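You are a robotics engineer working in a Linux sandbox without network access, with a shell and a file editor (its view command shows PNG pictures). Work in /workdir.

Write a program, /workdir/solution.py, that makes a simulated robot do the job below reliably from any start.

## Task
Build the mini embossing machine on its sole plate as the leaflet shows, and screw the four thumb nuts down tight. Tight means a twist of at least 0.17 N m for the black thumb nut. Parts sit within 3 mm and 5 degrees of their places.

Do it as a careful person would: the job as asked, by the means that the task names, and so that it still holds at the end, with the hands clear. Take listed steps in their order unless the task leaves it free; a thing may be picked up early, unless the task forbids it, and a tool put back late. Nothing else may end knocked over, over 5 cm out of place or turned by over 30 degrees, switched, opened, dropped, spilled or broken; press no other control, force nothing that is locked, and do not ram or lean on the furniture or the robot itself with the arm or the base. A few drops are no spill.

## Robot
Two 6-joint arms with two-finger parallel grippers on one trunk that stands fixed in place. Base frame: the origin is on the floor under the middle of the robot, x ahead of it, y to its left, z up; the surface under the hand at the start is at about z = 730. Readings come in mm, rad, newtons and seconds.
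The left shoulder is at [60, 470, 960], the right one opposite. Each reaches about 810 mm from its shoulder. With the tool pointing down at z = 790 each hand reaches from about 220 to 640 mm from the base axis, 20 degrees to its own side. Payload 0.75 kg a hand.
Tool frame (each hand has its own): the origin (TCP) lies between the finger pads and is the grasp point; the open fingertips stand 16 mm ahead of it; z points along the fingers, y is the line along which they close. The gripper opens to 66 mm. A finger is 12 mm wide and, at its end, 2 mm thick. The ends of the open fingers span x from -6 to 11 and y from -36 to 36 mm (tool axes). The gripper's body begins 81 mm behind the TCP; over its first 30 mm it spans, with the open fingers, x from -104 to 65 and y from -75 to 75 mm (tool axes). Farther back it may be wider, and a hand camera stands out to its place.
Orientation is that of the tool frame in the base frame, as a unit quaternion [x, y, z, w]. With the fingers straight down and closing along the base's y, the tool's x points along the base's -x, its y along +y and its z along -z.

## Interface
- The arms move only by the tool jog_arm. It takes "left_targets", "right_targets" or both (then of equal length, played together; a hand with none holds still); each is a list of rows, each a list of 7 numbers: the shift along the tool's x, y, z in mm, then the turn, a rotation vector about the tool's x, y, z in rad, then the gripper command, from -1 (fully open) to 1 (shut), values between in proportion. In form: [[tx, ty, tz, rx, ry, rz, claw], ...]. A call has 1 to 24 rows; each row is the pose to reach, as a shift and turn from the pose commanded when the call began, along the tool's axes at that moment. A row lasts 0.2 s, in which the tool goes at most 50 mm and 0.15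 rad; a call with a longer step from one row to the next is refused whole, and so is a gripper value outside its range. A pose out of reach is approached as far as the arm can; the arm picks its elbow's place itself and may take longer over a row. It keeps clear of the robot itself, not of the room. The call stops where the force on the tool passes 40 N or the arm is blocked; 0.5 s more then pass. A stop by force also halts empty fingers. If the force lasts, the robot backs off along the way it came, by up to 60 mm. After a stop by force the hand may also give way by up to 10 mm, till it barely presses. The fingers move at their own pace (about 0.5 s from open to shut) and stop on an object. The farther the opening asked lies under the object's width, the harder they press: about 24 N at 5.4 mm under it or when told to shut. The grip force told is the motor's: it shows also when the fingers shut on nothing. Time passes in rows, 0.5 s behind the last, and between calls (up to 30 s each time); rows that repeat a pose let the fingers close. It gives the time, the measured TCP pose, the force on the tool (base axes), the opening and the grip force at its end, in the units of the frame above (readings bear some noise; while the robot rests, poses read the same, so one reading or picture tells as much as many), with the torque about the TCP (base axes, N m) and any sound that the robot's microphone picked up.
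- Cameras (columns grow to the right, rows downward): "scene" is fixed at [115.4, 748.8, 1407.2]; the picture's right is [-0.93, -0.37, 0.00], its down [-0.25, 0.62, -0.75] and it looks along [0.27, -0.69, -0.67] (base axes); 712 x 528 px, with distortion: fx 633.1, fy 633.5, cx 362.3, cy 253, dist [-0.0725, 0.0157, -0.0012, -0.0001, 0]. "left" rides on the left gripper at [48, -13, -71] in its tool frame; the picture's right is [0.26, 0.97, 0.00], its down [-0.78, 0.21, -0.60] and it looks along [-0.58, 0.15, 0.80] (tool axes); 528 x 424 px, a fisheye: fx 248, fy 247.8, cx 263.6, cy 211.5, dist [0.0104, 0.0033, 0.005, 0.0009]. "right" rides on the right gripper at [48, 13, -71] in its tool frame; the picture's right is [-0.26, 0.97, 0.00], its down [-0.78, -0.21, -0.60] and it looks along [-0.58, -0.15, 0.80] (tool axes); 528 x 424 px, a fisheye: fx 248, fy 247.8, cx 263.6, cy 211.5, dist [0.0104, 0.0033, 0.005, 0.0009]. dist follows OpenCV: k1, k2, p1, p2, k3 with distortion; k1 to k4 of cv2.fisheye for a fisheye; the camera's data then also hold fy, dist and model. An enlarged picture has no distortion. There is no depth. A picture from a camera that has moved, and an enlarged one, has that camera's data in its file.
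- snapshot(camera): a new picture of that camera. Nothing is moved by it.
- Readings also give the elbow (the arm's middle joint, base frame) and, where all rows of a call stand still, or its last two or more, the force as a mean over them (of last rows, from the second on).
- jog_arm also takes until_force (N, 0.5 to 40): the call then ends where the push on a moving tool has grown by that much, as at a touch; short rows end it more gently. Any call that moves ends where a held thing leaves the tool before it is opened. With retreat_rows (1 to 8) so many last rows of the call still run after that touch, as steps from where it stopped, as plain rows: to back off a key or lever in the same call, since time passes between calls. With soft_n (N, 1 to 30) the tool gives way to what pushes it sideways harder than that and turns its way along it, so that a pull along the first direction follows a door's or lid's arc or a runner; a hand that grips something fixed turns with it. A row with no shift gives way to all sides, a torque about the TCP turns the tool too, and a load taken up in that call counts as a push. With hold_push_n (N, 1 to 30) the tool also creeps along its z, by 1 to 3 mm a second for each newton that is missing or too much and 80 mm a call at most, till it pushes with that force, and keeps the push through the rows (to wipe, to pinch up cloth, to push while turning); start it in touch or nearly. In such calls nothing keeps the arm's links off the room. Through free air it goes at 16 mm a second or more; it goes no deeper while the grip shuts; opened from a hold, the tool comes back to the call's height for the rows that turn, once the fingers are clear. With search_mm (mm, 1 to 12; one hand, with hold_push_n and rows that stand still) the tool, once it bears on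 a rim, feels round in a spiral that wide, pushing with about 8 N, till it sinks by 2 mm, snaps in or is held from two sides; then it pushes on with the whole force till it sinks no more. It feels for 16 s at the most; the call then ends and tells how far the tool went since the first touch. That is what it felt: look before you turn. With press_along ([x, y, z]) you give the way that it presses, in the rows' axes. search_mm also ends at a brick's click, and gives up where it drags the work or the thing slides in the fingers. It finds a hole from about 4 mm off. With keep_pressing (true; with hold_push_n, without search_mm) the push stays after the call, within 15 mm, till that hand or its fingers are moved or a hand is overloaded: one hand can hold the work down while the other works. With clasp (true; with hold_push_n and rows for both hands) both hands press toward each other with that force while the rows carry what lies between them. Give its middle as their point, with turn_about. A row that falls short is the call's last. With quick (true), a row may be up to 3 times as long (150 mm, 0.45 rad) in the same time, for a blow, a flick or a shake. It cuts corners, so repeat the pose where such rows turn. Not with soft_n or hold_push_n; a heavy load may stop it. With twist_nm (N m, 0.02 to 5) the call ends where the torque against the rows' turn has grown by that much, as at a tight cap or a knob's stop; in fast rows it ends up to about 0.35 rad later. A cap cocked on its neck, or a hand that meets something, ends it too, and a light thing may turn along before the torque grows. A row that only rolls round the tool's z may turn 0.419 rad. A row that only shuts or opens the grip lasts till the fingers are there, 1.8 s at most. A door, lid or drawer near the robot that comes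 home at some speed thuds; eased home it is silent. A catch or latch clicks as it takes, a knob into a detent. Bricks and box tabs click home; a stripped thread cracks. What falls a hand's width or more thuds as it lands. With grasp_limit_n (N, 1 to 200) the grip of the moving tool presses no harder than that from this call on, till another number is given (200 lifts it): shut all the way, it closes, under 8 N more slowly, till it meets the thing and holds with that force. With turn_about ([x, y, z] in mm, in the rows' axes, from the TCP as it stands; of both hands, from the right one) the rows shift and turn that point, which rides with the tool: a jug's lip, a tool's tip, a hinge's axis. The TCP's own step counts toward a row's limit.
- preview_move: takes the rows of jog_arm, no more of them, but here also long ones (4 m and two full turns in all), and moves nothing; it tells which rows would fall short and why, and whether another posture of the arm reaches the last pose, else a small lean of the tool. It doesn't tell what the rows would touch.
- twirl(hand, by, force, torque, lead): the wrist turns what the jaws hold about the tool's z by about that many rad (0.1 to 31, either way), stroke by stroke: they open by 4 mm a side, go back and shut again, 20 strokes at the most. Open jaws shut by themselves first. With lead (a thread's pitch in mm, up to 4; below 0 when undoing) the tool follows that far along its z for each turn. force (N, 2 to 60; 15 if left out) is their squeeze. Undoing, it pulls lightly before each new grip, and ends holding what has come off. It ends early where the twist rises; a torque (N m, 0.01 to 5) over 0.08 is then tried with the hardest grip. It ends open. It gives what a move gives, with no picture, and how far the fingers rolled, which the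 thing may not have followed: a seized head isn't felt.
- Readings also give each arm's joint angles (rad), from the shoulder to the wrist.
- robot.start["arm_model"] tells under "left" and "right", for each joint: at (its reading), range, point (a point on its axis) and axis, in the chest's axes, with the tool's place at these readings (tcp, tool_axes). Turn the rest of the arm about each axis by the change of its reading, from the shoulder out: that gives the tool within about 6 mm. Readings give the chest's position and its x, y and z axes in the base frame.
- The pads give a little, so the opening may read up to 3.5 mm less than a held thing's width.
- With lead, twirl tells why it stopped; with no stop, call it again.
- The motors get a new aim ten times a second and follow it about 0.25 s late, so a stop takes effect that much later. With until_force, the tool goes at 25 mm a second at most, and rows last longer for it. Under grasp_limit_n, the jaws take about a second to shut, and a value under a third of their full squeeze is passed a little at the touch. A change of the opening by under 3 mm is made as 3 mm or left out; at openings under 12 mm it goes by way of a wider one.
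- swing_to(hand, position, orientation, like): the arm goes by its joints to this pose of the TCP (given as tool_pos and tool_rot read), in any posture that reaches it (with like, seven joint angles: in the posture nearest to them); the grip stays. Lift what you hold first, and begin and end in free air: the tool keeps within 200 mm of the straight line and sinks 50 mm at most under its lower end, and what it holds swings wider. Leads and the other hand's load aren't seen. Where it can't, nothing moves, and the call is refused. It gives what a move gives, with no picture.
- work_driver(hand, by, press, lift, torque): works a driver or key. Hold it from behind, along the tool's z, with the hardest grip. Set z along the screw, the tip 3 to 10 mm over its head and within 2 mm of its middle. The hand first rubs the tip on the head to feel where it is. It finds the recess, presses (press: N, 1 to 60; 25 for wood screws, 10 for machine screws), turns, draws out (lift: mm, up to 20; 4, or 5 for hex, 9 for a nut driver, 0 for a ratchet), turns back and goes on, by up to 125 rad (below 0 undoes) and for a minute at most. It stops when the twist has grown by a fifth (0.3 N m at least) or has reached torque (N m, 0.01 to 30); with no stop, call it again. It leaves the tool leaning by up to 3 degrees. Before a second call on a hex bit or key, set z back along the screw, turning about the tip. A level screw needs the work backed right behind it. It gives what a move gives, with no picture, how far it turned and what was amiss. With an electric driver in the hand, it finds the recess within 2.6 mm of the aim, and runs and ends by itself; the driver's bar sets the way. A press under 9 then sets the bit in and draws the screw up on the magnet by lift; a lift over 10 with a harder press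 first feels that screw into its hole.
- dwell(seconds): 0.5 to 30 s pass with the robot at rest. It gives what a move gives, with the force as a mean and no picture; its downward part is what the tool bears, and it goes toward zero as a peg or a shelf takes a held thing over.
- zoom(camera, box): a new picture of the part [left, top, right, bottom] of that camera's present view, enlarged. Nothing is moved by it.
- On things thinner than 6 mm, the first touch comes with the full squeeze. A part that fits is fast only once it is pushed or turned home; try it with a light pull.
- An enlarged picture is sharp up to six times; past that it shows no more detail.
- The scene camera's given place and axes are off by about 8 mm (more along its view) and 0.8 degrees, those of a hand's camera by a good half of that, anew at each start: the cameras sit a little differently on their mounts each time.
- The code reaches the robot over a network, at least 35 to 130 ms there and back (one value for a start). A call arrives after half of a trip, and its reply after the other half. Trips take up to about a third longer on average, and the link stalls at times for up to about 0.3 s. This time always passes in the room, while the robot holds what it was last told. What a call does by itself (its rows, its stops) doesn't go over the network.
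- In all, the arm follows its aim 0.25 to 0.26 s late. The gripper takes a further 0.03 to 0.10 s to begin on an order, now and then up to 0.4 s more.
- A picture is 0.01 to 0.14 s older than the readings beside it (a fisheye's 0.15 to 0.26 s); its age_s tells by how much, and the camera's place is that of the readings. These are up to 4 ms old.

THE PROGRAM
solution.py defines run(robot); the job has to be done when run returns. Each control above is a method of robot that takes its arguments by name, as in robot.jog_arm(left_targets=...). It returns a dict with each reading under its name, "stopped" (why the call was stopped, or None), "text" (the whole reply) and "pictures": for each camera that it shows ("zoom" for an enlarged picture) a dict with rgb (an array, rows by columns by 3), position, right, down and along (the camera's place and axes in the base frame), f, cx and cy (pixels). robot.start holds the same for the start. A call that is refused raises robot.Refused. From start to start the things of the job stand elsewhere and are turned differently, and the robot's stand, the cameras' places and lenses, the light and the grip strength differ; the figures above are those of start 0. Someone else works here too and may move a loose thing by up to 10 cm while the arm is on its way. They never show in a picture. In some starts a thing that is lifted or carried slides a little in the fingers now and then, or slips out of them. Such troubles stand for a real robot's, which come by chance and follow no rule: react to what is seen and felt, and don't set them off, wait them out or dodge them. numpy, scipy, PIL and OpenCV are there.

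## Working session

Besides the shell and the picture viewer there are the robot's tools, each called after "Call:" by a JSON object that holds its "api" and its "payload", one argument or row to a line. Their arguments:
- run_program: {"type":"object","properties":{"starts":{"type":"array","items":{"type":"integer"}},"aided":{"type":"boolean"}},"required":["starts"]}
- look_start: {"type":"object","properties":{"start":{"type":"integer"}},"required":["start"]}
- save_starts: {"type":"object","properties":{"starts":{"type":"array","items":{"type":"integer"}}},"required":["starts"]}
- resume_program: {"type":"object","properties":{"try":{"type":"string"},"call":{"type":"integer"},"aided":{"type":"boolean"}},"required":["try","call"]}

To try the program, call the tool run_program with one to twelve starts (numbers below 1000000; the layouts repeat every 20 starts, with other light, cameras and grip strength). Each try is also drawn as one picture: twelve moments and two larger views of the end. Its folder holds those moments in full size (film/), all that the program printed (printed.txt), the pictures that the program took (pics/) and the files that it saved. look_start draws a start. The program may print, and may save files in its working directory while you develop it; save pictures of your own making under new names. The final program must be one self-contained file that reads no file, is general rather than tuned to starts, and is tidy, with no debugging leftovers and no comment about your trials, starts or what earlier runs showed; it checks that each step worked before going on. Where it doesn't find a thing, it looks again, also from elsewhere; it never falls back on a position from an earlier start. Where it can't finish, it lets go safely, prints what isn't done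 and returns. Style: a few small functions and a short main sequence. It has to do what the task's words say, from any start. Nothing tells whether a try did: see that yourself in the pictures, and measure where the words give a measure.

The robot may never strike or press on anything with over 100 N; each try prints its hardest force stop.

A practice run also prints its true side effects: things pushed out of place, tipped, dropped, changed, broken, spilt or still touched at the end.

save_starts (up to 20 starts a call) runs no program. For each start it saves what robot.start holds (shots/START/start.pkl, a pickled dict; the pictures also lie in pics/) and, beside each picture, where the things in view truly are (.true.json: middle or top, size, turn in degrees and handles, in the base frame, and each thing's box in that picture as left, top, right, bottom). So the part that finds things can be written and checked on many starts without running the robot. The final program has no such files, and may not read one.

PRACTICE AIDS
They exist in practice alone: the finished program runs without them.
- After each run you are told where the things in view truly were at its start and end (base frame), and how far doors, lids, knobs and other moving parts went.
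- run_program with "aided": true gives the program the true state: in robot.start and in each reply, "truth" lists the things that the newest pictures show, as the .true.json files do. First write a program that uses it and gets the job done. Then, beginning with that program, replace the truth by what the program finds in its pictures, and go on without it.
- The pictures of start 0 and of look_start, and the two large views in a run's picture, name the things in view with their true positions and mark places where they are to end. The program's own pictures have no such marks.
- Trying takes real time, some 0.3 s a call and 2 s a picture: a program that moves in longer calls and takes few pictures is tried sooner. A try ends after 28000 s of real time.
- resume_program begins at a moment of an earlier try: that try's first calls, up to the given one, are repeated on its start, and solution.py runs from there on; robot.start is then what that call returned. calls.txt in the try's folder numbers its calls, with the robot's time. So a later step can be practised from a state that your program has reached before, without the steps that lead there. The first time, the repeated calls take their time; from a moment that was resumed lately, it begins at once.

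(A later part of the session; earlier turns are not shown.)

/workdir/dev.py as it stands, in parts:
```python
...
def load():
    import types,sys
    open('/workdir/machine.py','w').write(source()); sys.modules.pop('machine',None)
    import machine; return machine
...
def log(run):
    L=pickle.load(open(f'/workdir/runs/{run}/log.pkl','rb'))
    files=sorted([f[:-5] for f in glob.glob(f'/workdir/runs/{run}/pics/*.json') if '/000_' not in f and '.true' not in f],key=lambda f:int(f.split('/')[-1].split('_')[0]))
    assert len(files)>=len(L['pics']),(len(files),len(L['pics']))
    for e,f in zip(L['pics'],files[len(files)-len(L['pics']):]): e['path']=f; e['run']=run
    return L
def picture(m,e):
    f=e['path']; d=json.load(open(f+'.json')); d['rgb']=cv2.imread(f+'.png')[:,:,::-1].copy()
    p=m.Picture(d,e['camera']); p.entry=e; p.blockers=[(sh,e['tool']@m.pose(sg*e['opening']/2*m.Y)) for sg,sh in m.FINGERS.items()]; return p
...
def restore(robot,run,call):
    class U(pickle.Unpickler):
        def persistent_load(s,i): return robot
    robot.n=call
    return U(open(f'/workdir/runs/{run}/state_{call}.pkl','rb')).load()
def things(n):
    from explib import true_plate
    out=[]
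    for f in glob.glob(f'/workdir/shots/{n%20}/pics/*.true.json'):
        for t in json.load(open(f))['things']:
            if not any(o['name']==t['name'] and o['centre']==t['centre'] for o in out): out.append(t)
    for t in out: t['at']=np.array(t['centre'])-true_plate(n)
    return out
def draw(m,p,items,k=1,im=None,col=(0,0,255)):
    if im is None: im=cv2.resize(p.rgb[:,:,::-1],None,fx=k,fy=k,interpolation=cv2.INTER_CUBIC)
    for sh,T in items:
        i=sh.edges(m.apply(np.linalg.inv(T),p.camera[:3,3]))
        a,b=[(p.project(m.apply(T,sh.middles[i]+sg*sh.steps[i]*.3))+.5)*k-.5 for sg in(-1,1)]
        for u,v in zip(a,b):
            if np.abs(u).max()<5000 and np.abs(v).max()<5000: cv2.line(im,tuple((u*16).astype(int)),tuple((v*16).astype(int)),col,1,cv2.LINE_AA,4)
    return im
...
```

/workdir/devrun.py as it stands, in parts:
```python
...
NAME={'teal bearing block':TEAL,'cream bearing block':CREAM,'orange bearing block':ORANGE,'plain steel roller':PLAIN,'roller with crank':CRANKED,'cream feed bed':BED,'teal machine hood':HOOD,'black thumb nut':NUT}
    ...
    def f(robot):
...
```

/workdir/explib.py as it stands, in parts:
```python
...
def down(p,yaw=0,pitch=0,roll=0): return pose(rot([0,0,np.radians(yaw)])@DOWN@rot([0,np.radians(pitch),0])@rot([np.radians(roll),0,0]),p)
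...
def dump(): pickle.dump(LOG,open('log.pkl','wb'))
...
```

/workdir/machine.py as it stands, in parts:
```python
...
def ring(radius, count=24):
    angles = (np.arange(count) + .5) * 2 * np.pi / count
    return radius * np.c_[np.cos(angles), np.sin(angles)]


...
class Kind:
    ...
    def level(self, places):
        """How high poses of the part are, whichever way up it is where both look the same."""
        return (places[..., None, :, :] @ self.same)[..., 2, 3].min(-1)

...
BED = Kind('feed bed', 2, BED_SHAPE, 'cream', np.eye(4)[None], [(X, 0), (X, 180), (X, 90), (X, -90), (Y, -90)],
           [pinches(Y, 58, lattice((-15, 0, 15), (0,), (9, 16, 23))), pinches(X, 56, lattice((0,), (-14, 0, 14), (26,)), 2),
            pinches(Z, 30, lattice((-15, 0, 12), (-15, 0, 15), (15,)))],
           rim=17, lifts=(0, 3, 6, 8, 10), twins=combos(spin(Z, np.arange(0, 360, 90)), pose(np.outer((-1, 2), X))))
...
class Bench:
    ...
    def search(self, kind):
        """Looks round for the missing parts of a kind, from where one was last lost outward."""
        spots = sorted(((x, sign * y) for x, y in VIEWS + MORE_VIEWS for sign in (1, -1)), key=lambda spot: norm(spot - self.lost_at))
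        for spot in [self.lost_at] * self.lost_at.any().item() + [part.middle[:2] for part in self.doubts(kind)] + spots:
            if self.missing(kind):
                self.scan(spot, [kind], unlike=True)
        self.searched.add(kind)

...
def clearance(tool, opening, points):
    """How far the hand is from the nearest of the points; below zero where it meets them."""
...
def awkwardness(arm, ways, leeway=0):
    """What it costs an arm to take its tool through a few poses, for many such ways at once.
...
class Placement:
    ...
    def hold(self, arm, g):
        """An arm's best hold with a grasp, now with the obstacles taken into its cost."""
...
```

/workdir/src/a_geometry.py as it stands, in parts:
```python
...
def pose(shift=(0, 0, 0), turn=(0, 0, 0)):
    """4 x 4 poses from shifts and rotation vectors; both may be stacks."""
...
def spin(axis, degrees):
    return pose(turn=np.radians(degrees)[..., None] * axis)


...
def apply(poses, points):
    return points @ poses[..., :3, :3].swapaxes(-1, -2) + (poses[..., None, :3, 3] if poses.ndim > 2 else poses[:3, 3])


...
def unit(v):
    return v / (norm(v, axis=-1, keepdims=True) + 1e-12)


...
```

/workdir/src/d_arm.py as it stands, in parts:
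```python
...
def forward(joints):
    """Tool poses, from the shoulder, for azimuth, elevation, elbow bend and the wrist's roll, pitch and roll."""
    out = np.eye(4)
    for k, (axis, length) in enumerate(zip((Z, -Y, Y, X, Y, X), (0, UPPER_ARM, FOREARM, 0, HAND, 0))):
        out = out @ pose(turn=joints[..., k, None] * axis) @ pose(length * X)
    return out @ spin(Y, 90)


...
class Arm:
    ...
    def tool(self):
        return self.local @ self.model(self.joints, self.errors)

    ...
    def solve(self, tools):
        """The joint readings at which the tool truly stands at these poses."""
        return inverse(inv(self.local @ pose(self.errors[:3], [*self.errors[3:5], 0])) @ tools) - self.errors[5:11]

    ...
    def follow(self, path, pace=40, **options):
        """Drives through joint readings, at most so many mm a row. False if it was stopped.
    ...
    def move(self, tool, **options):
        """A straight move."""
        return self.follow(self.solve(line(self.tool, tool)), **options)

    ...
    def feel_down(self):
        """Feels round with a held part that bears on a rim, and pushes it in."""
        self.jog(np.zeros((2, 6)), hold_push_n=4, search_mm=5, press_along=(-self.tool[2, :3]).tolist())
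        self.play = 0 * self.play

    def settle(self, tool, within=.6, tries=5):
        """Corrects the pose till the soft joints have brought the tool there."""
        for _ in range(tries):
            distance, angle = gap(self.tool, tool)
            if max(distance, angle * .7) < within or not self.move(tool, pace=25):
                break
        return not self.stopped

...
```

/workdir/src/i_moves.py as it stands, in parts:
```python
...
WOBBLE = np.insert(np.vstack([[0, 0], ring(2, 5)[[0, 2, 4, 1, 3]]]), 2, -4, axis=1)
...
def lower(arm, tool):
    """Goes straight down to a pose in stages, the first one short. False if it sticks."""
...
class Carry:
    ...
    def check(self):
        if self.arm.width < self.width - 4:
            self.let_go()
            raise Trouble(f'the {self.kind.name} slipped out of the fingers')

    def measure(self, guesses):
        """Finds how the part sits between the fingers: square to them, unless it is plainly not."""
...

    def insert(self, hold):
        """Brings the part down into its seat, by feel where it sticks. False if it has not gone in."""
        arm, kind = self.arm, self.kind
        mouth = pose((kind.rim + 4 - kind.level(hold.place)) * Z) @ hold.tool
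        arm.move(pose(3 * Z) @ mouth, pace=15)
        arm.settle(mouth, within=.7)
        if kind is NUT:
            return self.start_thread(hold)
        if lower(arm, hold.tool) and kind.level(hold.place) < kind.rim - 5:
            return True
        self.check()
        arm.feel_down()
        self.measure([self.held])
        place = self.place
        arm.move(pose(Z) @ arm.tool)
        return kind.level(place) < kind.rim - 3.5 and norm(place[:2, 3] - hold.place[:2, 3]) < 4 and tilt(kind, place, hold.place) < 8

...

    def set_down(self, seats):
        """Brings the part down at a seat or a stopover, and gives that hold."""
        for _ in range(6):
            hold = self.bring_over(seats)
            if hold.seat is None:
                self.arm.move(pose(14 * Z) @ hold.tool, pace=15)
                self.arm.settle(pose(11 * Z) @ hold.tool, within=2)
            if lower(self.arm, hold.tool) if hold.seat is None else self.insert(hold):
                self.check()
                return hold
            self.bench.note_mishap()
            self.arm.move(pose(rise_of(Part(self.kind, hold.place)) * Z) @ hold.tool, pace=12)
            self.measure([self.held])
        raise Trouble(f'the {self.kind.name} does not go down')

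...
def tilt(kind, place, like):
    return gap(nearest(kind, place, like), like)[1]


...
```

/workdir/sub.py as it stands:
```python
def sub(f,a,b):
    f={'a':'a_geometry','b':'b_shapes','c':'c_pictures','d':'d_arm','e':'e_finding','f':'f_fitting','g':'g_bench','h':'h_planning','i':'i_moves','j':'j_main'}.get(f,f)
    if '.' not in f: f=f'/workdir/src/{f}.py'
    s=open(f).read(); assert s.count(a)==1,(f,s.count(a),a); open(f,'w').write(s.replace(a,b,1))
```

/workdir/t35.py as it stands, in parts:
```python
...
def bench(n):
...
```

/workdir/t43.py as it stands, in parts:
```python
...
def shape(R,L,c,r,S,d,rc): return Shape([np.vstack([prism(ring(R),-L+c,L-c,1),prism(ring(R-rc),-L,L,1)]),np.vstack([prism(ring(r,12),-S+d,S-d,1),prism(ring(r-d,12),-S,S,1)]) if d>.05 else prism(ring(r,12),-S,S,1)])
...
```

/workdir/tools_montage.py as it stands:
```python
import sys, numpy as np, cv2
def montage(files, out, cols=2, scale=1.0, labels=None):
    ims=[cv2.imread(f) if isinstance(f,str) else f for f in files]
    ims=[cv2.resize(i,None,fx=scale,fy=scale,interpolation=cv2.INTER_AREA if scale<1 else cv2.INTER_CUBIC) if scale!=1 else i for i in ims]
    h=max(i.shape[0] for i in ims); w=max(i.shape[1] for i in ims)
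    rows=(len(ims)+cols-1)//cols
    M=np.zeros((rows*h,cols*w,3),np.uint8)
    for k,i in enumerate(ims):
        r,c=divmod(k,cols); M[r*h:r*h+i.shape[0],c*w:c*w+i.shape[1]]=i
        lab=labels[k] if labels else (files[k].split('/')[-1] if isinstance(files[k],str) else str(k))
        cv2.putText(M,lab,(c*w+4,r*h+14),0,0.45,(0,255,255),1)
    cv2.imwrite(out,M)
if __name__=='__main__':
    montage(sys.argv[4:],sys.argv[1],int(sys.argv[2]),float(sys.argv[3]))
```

```bash
cd /workdir; awk -F'[][ ]' '$2>=196 && $2<=216' runs/029_start106/log.txt | cut -c1-260; cat show.py; cat > t71.py <<'E'
import dev,machine as m,numpy as np,pickle
from machine import *
class R: n=0
b=dev.restore(R(),'029_start106',245)
for p in sorted(b.sightings,key=lambda p:p.kind.name): print(p.kind.name,p.middle.round(),round(p.share,2),p in b.loose)
E
python3 t71.py
```

```text
[196 t=216]    jog l 4 tip [-118.2   54.2   62. ] lean 7 w 66.0 F [ 1.7 -1.5  5.1] M [ 0.34  0.17 -0.08] 
[198 t=216]  confirm [-0.4 -0.5  0.2  0.  -0.   0. ] share 0.85
[199 t=218]    jog l 3 tip [-118.3   54.5   38.5] lean 7 w 31.9 F [ 0.2 -1.3  4.2] M [ 0.33  0.2  -0.09] 
[200 t=219]    jog l 2 tip [-120.3   54.2   35.2] lean 7 w 31.9 F [ 11.1 -12.5  -5.2] M [ 0.25  0.12 -0.09] 
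[201 t=220]    jog l 2 tip [-120.8   53.7   37.9] lean 8 w 31.9 F [ 4.2 -4.6 -7.5] M [-0.2  -0.35  0.03] 
[202 t=222]    jog l 5 tip [-120.3   52.6   14.8] lean 8 w 31.9 F [ 1.4 -1.   3.3] M [ 0.31  0.24 -0.05] 
[203 t=223]    jog l 2 tip [-120.5   52.7   14.5] lean 8 w 31.9 F [0.3 0.7 4.6] M [ 0.12  0.12 -0.05] 
[204 t=224]    jog l 1 tip [-120.5   52.7   14.3] lean 8 w 13.2 F [ 2.3 -2.2  5.6] M [ 0.17  0.26 -0.17] 
[205 t=226]    jog l 6 tip [-121.7   53.5   61.7] lean 7 w 12.7 F [-0.3  0.9 -7.7] M [-0.26 -0.22  0.07] 
[206 t=226]  held [ -0.4   0.7 -10.2   0.    1.   -0.3] share 0.92
[206 t=226] PUT (array([ 0., 46., 10.]), 'lean', 9, 'seat')
[207 t=227]    jog l 4 tip [-122.3   53.1  163.9] lean 7 w 12.7 F [-1.2  0.4 -8.9] M [-0.19 -0.26  0.05] 
[208 t=229]    jog l 20 tip [-85.6  48.5 163.4] lean 4 w 0.0 F [ 4.6 -5.1  2.4] M [ 0.24  0.12 -0.04] stopped in row 6 (left hand): the held thing left the tool; the commanded pose is now the measured one heard: thud
[209 t=231]    jog l 7 tip [-121.3   52.3  169. ] lean 7 w 0.0 F [ 12.7 -14.8   1.2] M [ 0.35  0.15 -0.04] 
[210 t=233]    jog l 5 tip [-119.3   52.7   70.8] lean 8 w 0.0 F [ 2.3 -2.6  5. ] M [ 0.29  0.21 -0.08] 
[211 t=234]    jog l 1 tip [-119.5   53.    69.5] lean 8 w 19.9 F [-1.8  2.4  3. ] M [ 0.1   0.05 -0.01] 
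[212 t=236]    jog l 6 tip [-117.4   54.5  121.9] lean 7 w 19.9 F [-0.5  0.8 -7.2] M [-0.28 -0.18  0.09] 
[213 t=237]    jog l 1 tip [-117.2   54.   123.8] lean 8 w 65.8 F [ 1.6 -2.5 -5.3] M [-0.08 -0.17  0.  ] 
[213 t=237] SAY Trying again: the left arm met something on its way.
[213 t=237] scan [-120.   53.] teal bearing block
[214 t=239]    jog l 6 tip [-123.9   40.5  173.7] lean 25 w 65.8 F [-4.7  9.5 -0.8] M [-0.07  0.14  0.  ] 
[216 t=239] [checkpoint : call 216, t=239]
[216 t=239] PICK teal bearing block [-94.  51.  10.] share 0.85 tilt 0 ('left', 'lean', 15, 'w', 14.0, 'open', 32.0, 'cost', 2.8, 'seat', 'skew', 0)
"""show.py run:call[,call..] ... -> tmp/m.png with best fit drawn"""
import dev,sys; m=dev.load()
import cv2,numpy as np
from tools_montage import montage
ims=[];lab=[]
for a in sys.argv[1:]:
    run,calls=a.split(':'); L=dev.log(run)['pics']
    for c in calls.split(','):
        es=[e for e in L if e['tag']==c and 'place' in e] if not c[0].isdigit() else [e for e in L if int(c.split('-')[0])<=int(e['file'].split('_')[0])<=int(c.split('-')[-1])]
        for e in es:
            p=dev.picture(m,e); ims.append(dev.draw(m,p,[(k.shape,e['place']) for k in e.get('kind',[])])); lab.append(f"{run[4:]} {e['file']} {e['tag']} {e.get('share',0):.2f}")
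n=len(ims); cols=min(n,4 if n<9 else 5 if n<16 else 7)
montage(ims,'tmp/m.png',cols,min(1,1500/cols/528),lab)
cream bearing block [-133.  229.   21.] 0.87 False
cream bearing block [-133.  229.   21.] 0.88 True
cream bearing block [124. 129.  21.] 0.9 True
cream bearing block [181. 122. -13.] 0.57 False
feed bed [171. 106.  23.] 0.66 False
feed bed [128. 118.  32.] 0.56 False
feed bed [  3. 397.   4.] 0.62 False
feed bed [  1. 400.   6.] 0.56 False
feed bed [ 21. -87.  29.] 0.53 False
feed bed [  29. -255.   36.] 0.58 False
feed bed [ 182. -199.   19.] 0.68 False
feed bed [ 110. -262.   13.] 0.56 False
feed bed [  68. -242.   11.] 0.54 False
feed bed [  69. -261.    5.] 0.57 False
feed bed [ 169. -195.   10.] 0.53 False
feed bed [ 121. -248.   34.] 0.78 True
feed bed [  89. -255.   15.] 0.55 False
feed bed [ 150. -142.    2.] 0.59 False
feed bed [  3. 400.   2.] 0.69 False
feed bed [-137.  388.   10.] 0.72 True
feed bed [-126.  392.    7.] 0.54 False
hood [ -99. -176.   20.] 0.91 True
orange bearing block [-13. 243.  12.] 0.69 False
orange bearing block [-85. 191.  12.] 0.77 False
orange bearing block [-87. 190.  12.] 0.95 False
orange bearing block [-80. 190.  12.] 0.68 False
orange bearing block [-14. 247.  12.] 0.96 False
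orange bearing block [-87. 187.  12.] 0.95 True
orange bearing block [-87. 187.  12.] 0.95 False
orange bearing block [-14. 246.  12.] 0.96 True
plain roller [-133.  228.   11.] 0.52 False
plain roller [  17. -274.   22.] 0.63 False
plain roller [  91. -249.   22.] 0.73 False
plain roller [  92. -251.   22.] 0.77 True
roller with crank [  21. -267.   33.] 0.94 True
roller with crank [ 110. -262.    9.] 0.62 False
thumb nut [  75. -362.   10.] 0.61 False
thumb nut [-120. -299.   10.] 0.8 True
thumb nut [ -62. -417.   -6.] 0.72 True
thumb nut [-141. -401.   -7.] 0.75 True
thumb nut [  74. -361.   10.] 0.71 True
thumb nut [ -64. -416.   -6.] 0.69 False
```

```bash
cd /workdir; cat > t72.py <<'E'
import dev; m=dev.load()
import numpy as np,cv2
from tools_montage import montage
L=dev.log('029_start106')['pics']; ims=[];lab=[]
for e in L:
    if 'place' in e and e.get('kind') and e['kind'][0].name=='feed bed' and e['share']>.62:
        p=dev.picture(m,e); ims.append(dev.draw(m,p,[(e['kind'][0].shape,e['place'])])); lab.append(f"{e['file']} {e['share']:.2f} ev {e['evidence']:.0f} {m.apply(e['place'],m.BED.shape.middle).round()}")
print(lab); montage(ims,'tmp/m.png',4,.7,lab)
E
python3 t72.py
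```

```text
['047_zoom 0.66 ev 130 [171. 106.  23.]', '102_zoom 0.68 ev 47 [ 182. -199.   19.]', '141_zoom 0.78 ev 105 [ 121. -248.   34.]', '152_zoom 0.69 ev 232 [  3. 400.   2.]', '153_zoom 0.72 ev 353 [-137.  388.   10.]']
```

View /workdir/tmp/m.png

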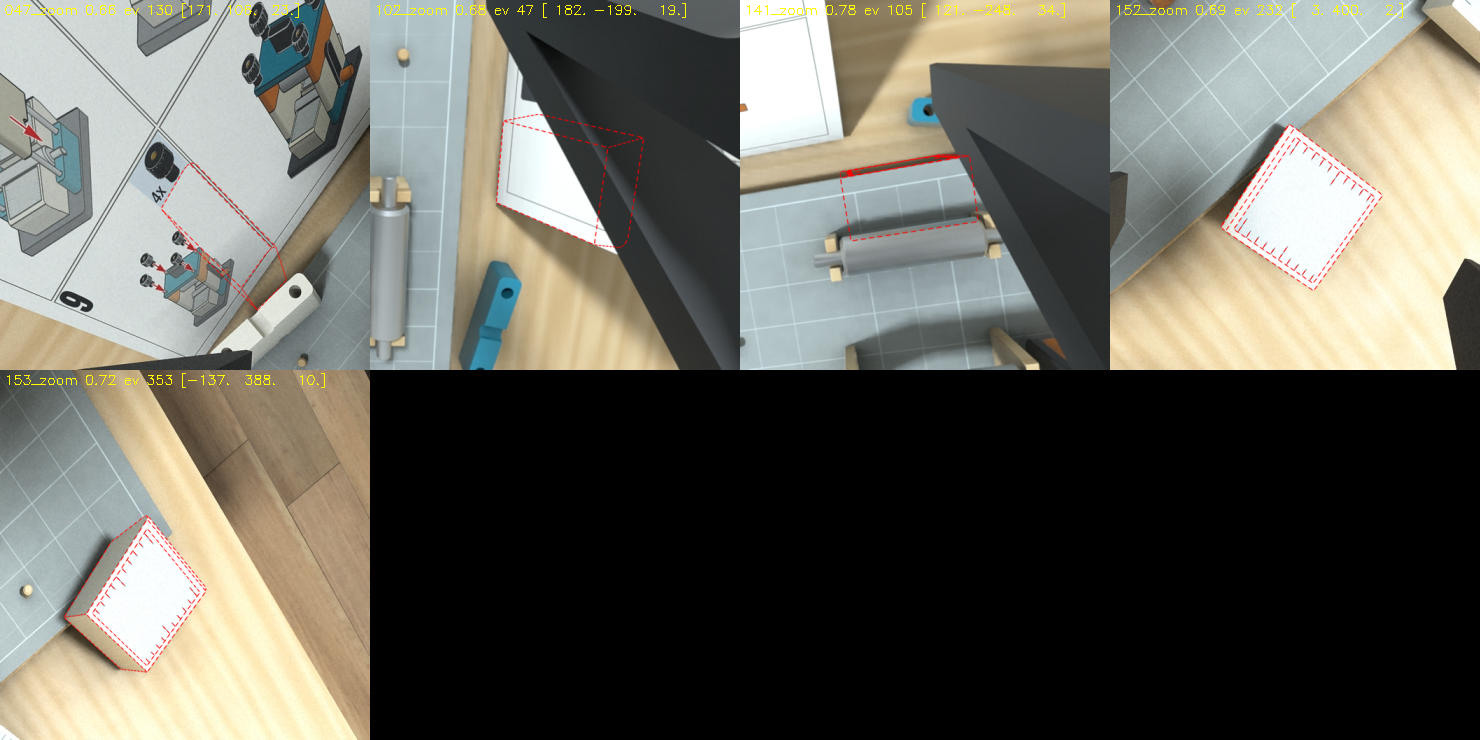

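```bash
cd /workdir; cat > t73.py <<'E'
import dev; m=dev.load()
import numpy as np,glob,re,collections,pickle
from devrun import NAME
from numpy.linalg import norm
rows=collections.defaultdict(list)
for d in sorted(glob.glob('runs/02[789]_*')):
    run=d.split('/')[1]; n=int(run.split('start')[1]); txt=open(d+'/log.txt').read()
    r=re.search(r'\[(\d+) t=\d+\] SURVEY',txt)
    if not r: continue
    end=int(r.group(1)); tr=[t for t in dev.things(n) if t['name'] in NAME]
    for e in dev.log(run)['pics']:
        if 'place' in e and e.get('kind') and int(e['file'].split('_')[0])<=end and e['share']>.5:
            k=e['kind'][0]; mid=m.apply(e['place'],k.shape.middle)
            dist=min([norm(t['at']-mid) for t in tr if NAME[t['name']].name==k.name] or [999])
            rows[k.name].append((dist,e['share'],e['evidence'],e))
pickle.dump(dict(rows),open('tmp/sight.pkl','wb'))
for k,v in rows.items():
    a=np.array([r[:3] for r in v]); t=a[a[:,0]<6]; f=a[a[:,0]>15]
    print(k,len(t),len(f),len(a)-len(t)-len(f))
    print('   true  share',np.percentile(t[:,1],[0,5,25,50]).round(2),'ev',np.percentile(t[:,2],[0,5,25,50]).round())
    if len(f): print('   false share',np.percentile(f[:,1],[50,90,97,100]).round(2),'ev',np.percentile(f[:,2],[50,90,97,100]).round(), [(round(s,2),round(e)) for _,s,e in f[np.argsort(-f[:,1])[:6]].tolist()])
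E
python3 t73.py
```

```text
teal bearing block 114 58 19
   true  share [0.83 0.87 0.9  0.91] ev [ 89. 143. 185. 206.]
   false share [0.6  0.69 0.73 0.74] ev [ 79. 127. 140. 142.] [(0.74, 92), (0.73, 76), (0.72, 77), (0.72, 141), (0.72, 114), (0.7, 90)]
orange bearing block 141 12 20
   true  share [0.68 0.76 0.91 0.93] ev [ 51. 119. 172. 193.]
   false share [0.57 0.61 0.62 0.63] ev [72. 91. 91. 92.] [(0.63, 91), (0.61, 84), (0.6, 74), (0.59, 71), (0.58, 87), (0.57, 90)]
feed bed 76 85 5
   true  share [0.54 0.6  0.75 0.84] ev [101. 155. 283. 338.]
   false share [0.57 0.67 0.71 0.78] ev [ 57.  95. 107. 130.] [(0.78, 105), (0.73, 82), (0.72, 68), (0.7, 90), (0.69, 87), (0.68, 120)]
cream bearing block 83 84 6
   true  share [0.76 0.8  0.85 0.88] ev [109. 143. 186. 199.]
   false share [0.57 0.68 0.77 0.82] ev [ 70. 120. 130. 147.] [(0.82, 49), (0.78, 63), (0.77, 128), (0.76, 124), (0.74, 147), (0.7, 71)]
plain roller 31 41 6
   true  share [0.54 0.59 0.65 0.69] ev [ 41.  59.  77. 100.]
   false share [0.55 0.64 0.69 0.71] ev [ 42.  97. 105. 111.] [(0.71, 111), (0.69, 103), (0.68, 101), (0.67, 97), (0.64, 29), (0.63, 105)]
hood 28 0 0
   true  share [0.88 0.88 0.9  0.91] ev [243. 263. 313. 316.]
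thumb nut 203 3 1
   true  share [0.52 0.65 0.7  0.73] ev [17. 34. 45. 51.]
   false share [0.52 0.56 0.56 0.57] ev [20. 34. 36. 37.] [(0.57, 37), (0.52, 20), (0.51, 19)]
roller with crank 28 5 0
   true  share [0.82 0.83 0.84 0.85] ev [180. 212. 217. 223.]
   false share [0.51 0.55 0.56 0.56] ev [58. 73. 78. 80.] [(0.56, 80), (0.52, 61), (0.51, 58), (0.51, 53), (0.5, 55)]
```

```bash
cd /workdir; cat > t74.py <<'E'
import dev; m=dev.load()
import numpy as np,pickle
from numpy.linalg import norm
rows=pickle.load(open('tmp/sight.pkl','rb'))
for k in m.KINDS:
    v=rows[k.name]; a=np.array([r[:3] for r in v]); t=a[a[:,0]<6]; f=a[a[:,0]>15]
    L=norm(k.shape.steps[k.shape.sharp],axis=1).sum()
    print(k.name,round(L),'median ev/L',(np.median(t[:,2])/L).round(2))
    for c in (.2,.25,.3):
        s=lambda a:a[:,1]*np.clip(a[:,2]/(c*L),0,1)**.5
        print('    ',c,'true',np.percentile(s(t),[0,5,25,50]).round(2),'false',np.sort(s(f))[::-1][:5].round(2))
E
python3 t74.py
```

```text
hood 1035 median ev/L 0.31
     0.2 true [0.88 0.88 0.9  0.91] false []
     0.25 true [0.85 0.88 0.9  0.91] false []
     0.3 true [0.78 0.82 0.9  0.9 ] false []
teal bearing block 503 median ev/L 0.41
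     0.2 true [0.83 0.86 0.89 0.91] false [0.72 0.72 0.71 0.69 0.67]
     0.25 true [0.77 0.86 0.89 0.91] false [0.72 0.69 0.68 0.66 0.64]
     0.3 true [0.7  0.83 0.89 0.91] false [0.69 0.65 0.62 0.62 0.61]
orange bearing block 503 median ev/L 0.38
     0.2 true [0.58 0.74 0.91 0.93] false [0.6  0.55 0.54 0.54 0.54]
     0.25 true [0.52 0.71 0.91 0.93] false [0.54 0.5  0.49 0.48 0.48]
     0.3 true [0.48 0.69 0.91 0.93] false [0.49 0.45 0.44 0.44 0.44]
thumb nut 268 median ev/L 0.19
     0.2 true [0.3  0.53 0.65 0.71] false [0.47 0.32 0.31]
     0.25 true [0.27 0.47 0.58 0.65] false [0.42 0.29 0.27]
     0.3 true [0.24 0.43 0.53 0.59] false [0.38 0.26 0.25]
roller with crank 636 median ev/L 0.35
     0.2 true [0.82 0.83 0.84 0.85] false [0.45 0.36 0.34 0.33 0.33]
     0.25 true [0.82 0.83 0.84 0.85] false [0.4  0.32 0.31 0.29 0.29]
     0.3 true [0.8  0.83 0.84 0.85] false [0.37 0.29 0.28 0.27 0.27]
plain roller 314 median ev/L 0.32
     0.2 true [0.43 0.57 0.65 0.69] false [0.71 0.69 0.68 0.67 0.63]
     0.25 true [0.39 0.51 0.65 0.69] false [0.71 0.69 0.68 0.67 0.63]
     0.3 true [0.35 0.47 0.62 0.68] false [0.71 0.69 0.68 0.67 0.63]
feed bed 913 median ev/L 0.37
     0.2 true [0.42 0.59 0.75 0.84] false [0.59 0.56 0.55 0.49 0.49]
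     0.25 true [0.37 0.53 0.75 0.84] false [0.53 0.5  0.49 0.44 0.44]
     0.3 true [0.34 0.49 0.74 0.84] false [0.48 0.46 0.45 0.4  0.4 ]
cream bearing block 559 median ev/L 0.36
     0.2 true [0.76 0.79 0.85 0.88] false [0.77 0.76 0.74 0.69 0.68]
     0.25 true [0.7  0.79 0.85 0.88] false [0.74 0.74 0.71 0.66 0.64]
     0.3 true [0.64 0.77 0.85 0.88] false [0.69 0.68 0.65 0.6  0.59]
```

```bash
cd /workdir; cat > t75.py <<'E'
import glob,re,numpy as np
for f in sorted(glob.glob('runs/02[89]_*/log.txt')):
    L=open(f).read().split('\n')
    for i,l in enumerate(L):
        if 'THREAD' in l:
            j=i-1; js=[]
            while ' jog ' in L[j]: js.append(L[j]); j-=1
            js=js[::-1]
            tip=np.array([[float(x) for x in re.search(r'tip \[(.*?)\]',q).group(1).split()] for q in js]); rows=[int(q.split('jog')[1].split()[1]) for q in js]
            end=np.array([float(x) for x in re.search(r'(True|False) \[(.*?)\]',l).group(2).split()])
            k=next((n for n,r in enumerate(rows) if r>=8),len(rows))
            nut=tip+(end-tip[-1])*[0,0,1]; rod=np.sign(end[:2])*[28,46]; ref=tip[max(k-2,0),:2]
            print(f.split('/')[1][:3],f.split('/')[1][9:],js[0].split('jog')[1].split()[0],re.search(r'lean (\d+)',js[0]).group(1),l.split('THREAD')[1].split()[0],' '.join(f'({q[0]-ref[0]:.1f},{q[1]-ref[1]:.1f}|{q[2]:.1f})' for q in nut[k-1:]))
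E
python3 t75.py
```

```text
028 80 r 8 True (1.8,-0.6|109.4) (-0.1,0.3|106.6) (0.8,-1.0|106.0)
028 80 r 30 True (0.1,0.8|107.9) (-0.1,0.8|108.0) (0.0,1.0|107.9) (1.8,0.4|107.2)
028 80 r 5 True (2.6,0.4|106.6) (2.2,0.2|106.9) (0.0,-2.0|106.2)
028 80 r 15 True (1.3,0.3|107.4) (0.9,0.4|107.4) (1.8,0.4|107.3)
028 82 r 31 True (3.2,1.2|111.3) (-0.2,0.6|108.0) (2.1,-2.0|107.6)
028 82 l 23 True (1.7,-0.7|110.3) (0.1,-0.7|110.1) (0.8,1.2|107.4) (-0.3,-0.2|107.4)
028 82 r 15 True (4.2,1.7|110.6) (2.4,1.9|110.5) (0.8,2.7|106.7) (2.2,1.3|106.5)
028 82 r 37 True (3.0,0.4|111.0) (0.2,2.3|111.2) (2.0,3.6|111.3) (0.5,1.6|108.3) (2.1,1.4|108.0)
028 84 r 68 True (4.9,0.7|109.5) (0.8,0.3|106.6) (0.8,0.3|106.1)
028 84 r 22 True (2.1,0.6|110.2) (1.2,1.5|110.3) (2.3,3.0|110.1) (0.5,1.0|110.3) (1.3,1.4|110.1) (0.6,1.9|110.1) (-0.8,0.3|107.1) (0.2,-0.3|106.9)
028 84 r 5 True (2.0,1.8|110.0) (0.0,1.1|110.2) (1.2,1.4|110.2) (-0.6,0.9|110.0) (-1.2,0.1|107.4) (-1.1,0.1|106.5)
028 84 r 15 True (3.6,2.5|109.9) (-0.2,1.3|107.1) (0.8,-0.1|106.7)
028 85 l 59 True (0.9,-0.8|106.0) (0.7,-0.8|105.9) (1.5,-0.5|105.6)
028 85 r 23 True (2.0,0.8|110.4) (-0.4,0.1|107.6) (0.4,0.0|107.5)
028 85 r 8 True (2.1,1.5|110.3) (-1.0,-0.2|107.8) (-0.2,-0.3|107.5)
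028 85 r 30 True (4.0,1.8|110.7) (0.3,0.9|108.0) (0.9,1.3|107.9)
028 87 r 30 False (1.7,0.4|108.4) (1.6,0.5|108.5) (1.6,1.2|108.3) (1.4,1.1|108.3) (1.6,1.4|108.1) (1.6,1.6|108.0) (1.2,1.3|108.0)
028 87 r 38 False (2.9,3.6|116.7) (0.7,6.1|116.8) (2.7,5.2|117.1) (1.2,4.5|116.7) (3.1,3.2|116.9) (1.9,4.5|116.7) (1.3,2.5|117.0)
028 87 r 38 True (4.3,3.5|109.9) (1.1,-0.7|108.4) (-2.7,3.7|108.9)
028 87 l 23 True (2.4,-0.5|106.6) (-1.6,0.5|106.2) (-1.5,0.4|104.7)
028 87 l 30 True (0.6,0.3|102.5) (0.1,0.6|102.9) (0.0,2.5|99.7)
028 87 l 68 True (1.9,0.0|103.6) (0.6,-2.4|103.6) (2.3,-4.4|109.7)
028 87 l 38 True (1.6,-1.8|110.4) (-1.4,0.3|104.3) (-2.8,0.2|101.1)
028 90 r 30 True (1.2,0.9|110.0) (-0.9,0.3|107.8) (0.5,-0.8|107.7)
028 90 r 45 True (1.1,1.8|108.1) (0.7,1.2|107.7) (-0.1,2.3|107.4)
028 90 r 15 True (3.3,0.5|110.2) (0.1,0.7|107.4) (0.9,-0.8|107.3)
028 90 r 38 True (1.3,1.3|110.2) (1.1,0.5|108.1) (2.9,-0.6|107.9)
028 91 r 15 True (2.8,2.3|110.2) (0.0,1.1|107.2) (1.1,-0.2|107.2)
028 91 r 37 True (0.7,0.6|108.4) (0.3,0.6|108.3) (0.7,1.0|107.8) (3.1,-0.7|107.7)
028 91 r 8 True (3.7,2.1|110.8) (1.8,2.3|110.4) (2.5,1.9|110.5) (0.4,1.6|107.6) (1.4,-0.7|106.8)
028 91 r 31 True (0.4,1.4|108.0) (0.3,1.4|107.8) (2.4,0.0|107.5)
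028 94 r 30 True (4.4,0.8|111.7) (0.6,3.9|111.7) (2.7,4.2|111.7) (1.8,1.2|108.9) (1.5,1.8|108.9)
028 94 r 45 True (1.9,1.7|107.9) (1.9,1.1|108.1) (2.0,1.6|108.0) (2.9,1.5|107.9)
028 94 r 15 True (2.5,1.6|110.3) (-0.6,2.2|107.4) (0.3,0.6|107.0)
028 94 r 38 True (3.4,2.0|110.9) (1.7,3.0|110.9) (1.7,4.5|111.1) (0.5,0.8|108.3) (1.8,0.2|107.9)
028 96 r 30 True (4.0,2.6|110.7) (1.7,3.6|110.8) (2.1,4.8|110.8) (0.7,2.2|108.0) (1.1,1.5|107.6)
028 96 l 23 False (2.4,-1.9|109.7) (1.1,-1.0|109.9) (1.8,-1.2|110.0) (1.7,-1.4|109.9) (2.5,-2.0|109.8) (1.5,-1.4|109.5) (1.9,-1.6|109.4)
028 96 l 23 True (4.7,-0.2|110.4) (2.5,0.4|110.1) (2.7,-0.7|110.1) (0.1,0.4|107.3) (0.7,0.5|107.2)
028 96 r 15 True (1.8,1.0|111.5) (0.8,0.9|111.6) (0.9,1.8|111.5) (-1.1,-0.2|109.2) (-1.2,-0.1|108.6)
028 96 r 37 True (3.8,0.3|111.1) (1.8,-0.3|108.6) (3.3,-0.8|108.4)
028 98 r 22 True (2.7,1.0|111.0) (0.8,1.9|108.1) (1.3,0.2|107.8)
028 98 r 38 True (2.8,1.4|111.3) (0.2,2.7|111.4) (0.4,2.7|111.4) (-0.6,1.8|108.2) (0.8,0.1|108.1)
028 98 r 8 True (2.5,-1.5|110.1) (-2.2,-0.9|107.6) (-2.5,-0.4|107.5)
028 98 r 38 True (2.0,1.7|111.0) (0.1,2.1|110.9) (0.8,2.2|111.1) (0.1,1.4|110.9) (1.4,0.9|110.9) (1.2,3.1|111.0) (-1.2,-0.2|105.7) (-2.2,1.4|105.1)
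029 101 l 45 True (-0.9,1.0|108.7) (-0.2,0.1|108.8) (0.1,0.4|108.8) (-0.2,0.3|108.7) (0.5,-0.9|108.5) (-0.4,0.9|108.4) (0.4,-0.3|108.3) (-1.2,0.4|112.4) (-3.0,-3.3|111.1)
029 101 r 45 True (0.4,0.4|108.3) (0.2,0.2|108.3) (0.8,1.0|108.1) (0.5,0.8|108.2) (0.8,1.1|107.9) (0.9,0.9|107.8)
029 101 r 30 True (0.6,1.2|108.2) (0.5,0.9|108.1) (1.7,2.1|107.6) (2.9,0.3|107.7)
029 101 r 15 True (0.4,0.2|107.4) (0.3,0.1|107.3) (0.5,-0.2|107.4)
029 101 l 31 True (-1.3,0.2|110.3) (0.1,0.0|107.9) (0.6,0.0|108.0)
029 103 r 60 True (-2.0,-0.9|109.1) (0.4,-0.1|106.4) (1.2,0.0|105.9)
029 103 r 31 True (-0.3,1.1|108.1) (-0.4,1.1|108.3) (0.6,1.8|108.2) (-0.2,1.3|108.2) (0.6,1.1|108.2) (0.7,2.0|108.0) (1.9,0.4|107.8)
029 103 r 8 True (-1.2,0.1|106.5) (-0.9,0.2|106.2) (-1.5,-0.4|106.1)
029 103 r 15 True (-0.1,0.6|107.8) (0.0,0.7|107.7) (1.6,-0.5|107.4)
029 107 r 30 True (0.4,0.3|108.3) (0.5,0.5|108.4) (1.7,1.2|108.2) (0.2,0.3|108.4) (1.2,0.9|108.1) (1.2,1.2|108.0) (0.5,0.3|108.0) (-2.0,-2.3|110.8) (-1.8,-0.9|110.8)
029 107 r 38 True (0.3,0.0|111.0) (0.4,0.3|108.6) (1.2,-0.1|108.4)
029 107 l 23 True (-0.3,-0.6|110.1) (1.4,-0.9|107.5) (1.1,-2.2|107.8)
029 107 r 23 True (0.2,1.0|108.2) (0.2,1.5|107.9) (0.9,0.2|108.0)
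029 107 l 68 True (-2.6,-2.2|109.4) (1.8,-0.9|109.5) (3.8,1.6|109.4) (-0.5,-0.3|106.8) (-0.1,-0.3|106.2)
029 108 r 7 True (-2.7,0.8|109.6) (-0.5,0.4|107.1) (0.4,0.9|106.8)
029 108 r 8 True (-1.1,0.4|108.0) (-0.5,-0.5|107.7) (-0.3,-0.3|107.4)
029 108 r 6 True (-1.4,1.2|110.3) (-0.9,2.1|110.4) (0.7,4.6|110.6) (0.6,-0.2|106.3) (-1.7,-0.9|106.0)
029 108 r 6 True (-1.2,1.4|110.4) (0.6,1.2|108.9) (1.5,0.9|108.1) (1.2,0.7|108.1)
029 109 l 30 True (-0.3,-0.4|110.2) (0.2,0.5|108.3) (0.2,0.5|107.8)
029 109 r 31 True (0.2,0.6|107.9) (0.5,0.9|108.2) (1.1,1.5|107.6) (1.7,0.6|107.4)
029 109 r 15 True (-2.4,1.2|109.8) (-1.0,1.4|107.1) (-1.2,2.4|107.1)
029 109 r 37 True (-1.7,2.0|110.7) (-0.1,1.5|107.7) (1.0,0.4|107.7)
029 112 r 8 True (-0.3,0.4|109.5) (1.1,1.8|107.1) (1.9,2.4|106.7)
029 112 r 23 True (-0.4,-0.4|107.8) (-0.4,-0.3|107.7) (-0.6,-0.1|107.4)
029 112 r 5 True (0.0,1.0|107.7) (0.0,1.0|107.7) (1.2,1.8|107.1)
029 112 r 15 True (-1.0,1.2|108.0) (-0.7,0.6|108.0) (-0.4,1.2|107.7) (0.7,0.1|107.5)
029 113 l 31 True (-0.3,-0.2|109.8) (0.8,-0.5|107.6) (0.6,-0.7|107.3)
029 113 r 30 True (0.3,-0.1|108.4) (-0.1,-0.2|108.6) (1.4,1.0|108.4) (-0.2,0.2|108.5) (0.9,1.1|108.4) (0.9,1.1|108.4) (0.4,-0.3|108.4) (-1.3,-2.5|112.5) (0.1,-0.8|111.0)
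029 113 r 15 True (-1.0,-0.4|110.5) (0.6,0.9|108.1) (0.5,1.2|107.7)
029 113 r 38 True (-0.1,0.3|108.4) (-0.1,1.1|108.4) (1.3,1.9|108.3) (-0.4,1.0|108.3) (0.5,1.5|108.2) (0.8,1.8|108.0) (-0.2,0.7|108.1) (-2.4,-1.7|111.9) (-0.3,-1.9|110.9)
029 115 r 45 True (-1.5,1.1|108.4) (-1.1,1.2|108.5) (0.3,2.5|108.1) (-1.2,2.0|107.9) (-1.3,3.0|107.6)
029 115 r 23 True (-0.5,0.4|108.1) (-0.7,0.3|108.1) (0.2,1.0|108.1) (-0.6,0.4|107.9) (-0.3,0.9|107.7)
029 115 r 8 True (-0.7,-0.1|109.5) (0.0,0.8|107.2) (0.3,0.8|106.9)
029 115 r 30 True (-1.8,2.4|110.1) (0.1,0.1|107.4) (1.5,-0.3|107.3)
029 117 l 45 True (0.3,0.4|108.2) (0.6,0.3|108.2) (1.5,-0.1|108.2) (0.4,0.5|108.1) (1.3,-0.9|107.9) (1.9,0.7|107.5)
029 117 r 68 True (-2.4,0.0|106.5) (-2.7,-0.3|106.4) (-2.0,0.0|106.3)
029 117 r 16 True (-1.6,2.6|109.6) (1.8,2.3|106.9) (1.2,0.0|106.4)
029 117 r 30 True (0.4,0.1|107.6) (0.4,0.2|107.4) (1.3,0.6|107.0)
```

```bash
cd /workdir; cat > tmp/e2.py <<'E'
import sys; sys.path.insert(0,'/workdir')
from sub import sub
s=open('/workdir/src/i_moves.py').read()
a=s.index('    def insert(self, hold):'); b=s.index('    def set_down(self, seats):')
s=s[:a]+'''    def hover(self, hold, shift=0 * Z):
        """Brings the part, with a shift, to just over the first thing that it meets on its way down."""
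        mouth = pose(shift + (self.kind.rim + 4 - self.kind.level(hold.place)) * Z) @ hold.tool
        self.arm.move(pose(3 * Z) @ mouth, pace=15)
        self.arm.settle(mouth, within=.7)

    def insert(self, hold):
        """Brings the part down into its seat, by feel where it sticks. False if it has not gone in."""
        arm, kind = self.arm, self.kind
        if kind is NUT:
            return self.start_thread(hold)
        self.hover(hold)
        if lower(arm, hold.tool) and kind.level(hold.place) < kind.rim - 5:
            return True
        self.check()
        arm.feel_down()
        self.measure([self.held])
        place = self.place
        arm.move(pose(Z) @ arm.tool)
        return kind.level(place) < kind.rim - 3.5 and norm(place[:2, 3] - hold.place[:2, 3]) < 4 and tilt(kind, place, hold.place) < 8

    def feel_rod(self, hold, obstacles):
        """How high the nut stands with its rim on the rod's top, too far off the middle to sink on. None if it finds no rod."""
        arm, shifts = self.arm, np.insert(ring(5.5, 8), 2, 0, axis=1)
        room = [min(clearance(pose(shift) @ hold.tool, arm.width, obstacles), 3) for shift in shifts]
        radial = abs(shifts @ unit(hold.tool[:3, 3] - arm.errors[:3]))
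        for shift in shifts[np.argsort(radial / 4 - room)[:3]]:
            self.hover(hold, shift)
            arm.move(pose(shift - 4 * Z) @ hold.tool, pace=6)
            place = self.place
            arm.settle(pose(6 * Z) @ arm.tool, within=2.5)
            if 3.3 < norm(place[:2, 3] - hold.place[:2, 3]) < 8.5 and abs(place[2, 3] - ROD_TOP) < 2.5:
                return place[2, 3]
        return None

    def start_thread(self, hold):
        """Turns the nut to and fro on the rod's top till it sinks on, and then forward. False if it does not sink."""
        arm, obstacles = self.arm, self.bench.obstacles()
        tools = hold.place @ spin(Z, -np.arange(0, 2 * FIRST_TURN + 1, 5)) @ inv(self.held)
        free = np.isfinite(awkwardness(arm, np.array([tools[:-1], tools[1:]])))
        free &= [clearance(tool, hold.opening, obstacles) > 2 for tool in tools[1:]]
        tools = tools[:FIRST_TURN // 5 + 1 + np.r_[free[FIRST_TURN // 5:], False].argmin()]
        top = self.feel_rod(hold, obstacles)
        if top is None:
            return False
        self.hover(hold)
        for shift in WOBBLE:
            arm.follow(arm.solve(pose(shift) @ np.vstack([tools[:9], tools[7::-1]])))
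            self.check()
            if self.place[2, 3] < top - 1.5:
                arm.follow(arm.solve(pose([*self.place[:2, 3] - hold.place[:2, 3], -4]) @ tools))
                return True
        return False

'''+s[b:]
open('/workdir/src/i_moves.py','w').write(s)
E
python3 tmp/e2.py; grep -n "SAY" runs/029_*/log.txt | grep -v 'start106\|start113' | cut -c1-170
```

```text
runs/029_start101/log.txt:592:[705 t=945] SAY Trying again: the thumb nut does not sit in its place.
runs/029_start101/log.txt:976:[1130 t=1920] SAY Trying again: the thumb nut is not where it was seen.
runs/029_start101/log.txt:1054:[1238 t=2084] SAY Trying again: the thumb nut is not where it was seen.
runs/029_start103/log.txt:323:[384 t=474] SAY Trying again: the cream bearing block slipped out of the fingers.
runs/029_start103/log.txt:379:[437 t=559] SAY Trying again: the roller with crank slipped out of the fingers.
runs/029_start107/log.txt:60:[126 t=136] SAY Trying again: the fingers missed the teal bearing block.
runs/029_start107/log.txt:95:[159 t=196] SAY Trying again: the teal bearing block is not where it was seen.
runs/029_start107/log.txt:309:[357 t=464] SAY Trying again: the fingers missed the cream bearing block.
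runs/029_start107/log.txt:540:[582 t=788] SAY Trying again: the thumb nut does not sit in its place.
runs/029_start107/log.txt:951:[1028 t=1804] SAY Trying again: the thumb nut is not where it was seen.
runs/029_start107/log.txt:1027:[1133 t=1932] SAY Trying again: the thumb nut is not where it was seen.
runs/029_start115/log.txt:79:[149 t=195] SAY Trying again: the teal bearing block is not where it was seen.
runs/029_start117/log.txt:315:[379 t=477] SAY Trying again: the roller with crank is not held in a way that gets it to its seat.
runs/029_start117/log.txt:339:[399 t=507] SAY Trying again: the roller with crank is not held in a way that gets it to its seat.
runs/029_start117/log.txt:638:[686 t=1045] SAY Trying again: the thumb nut is not where it was seen.
```

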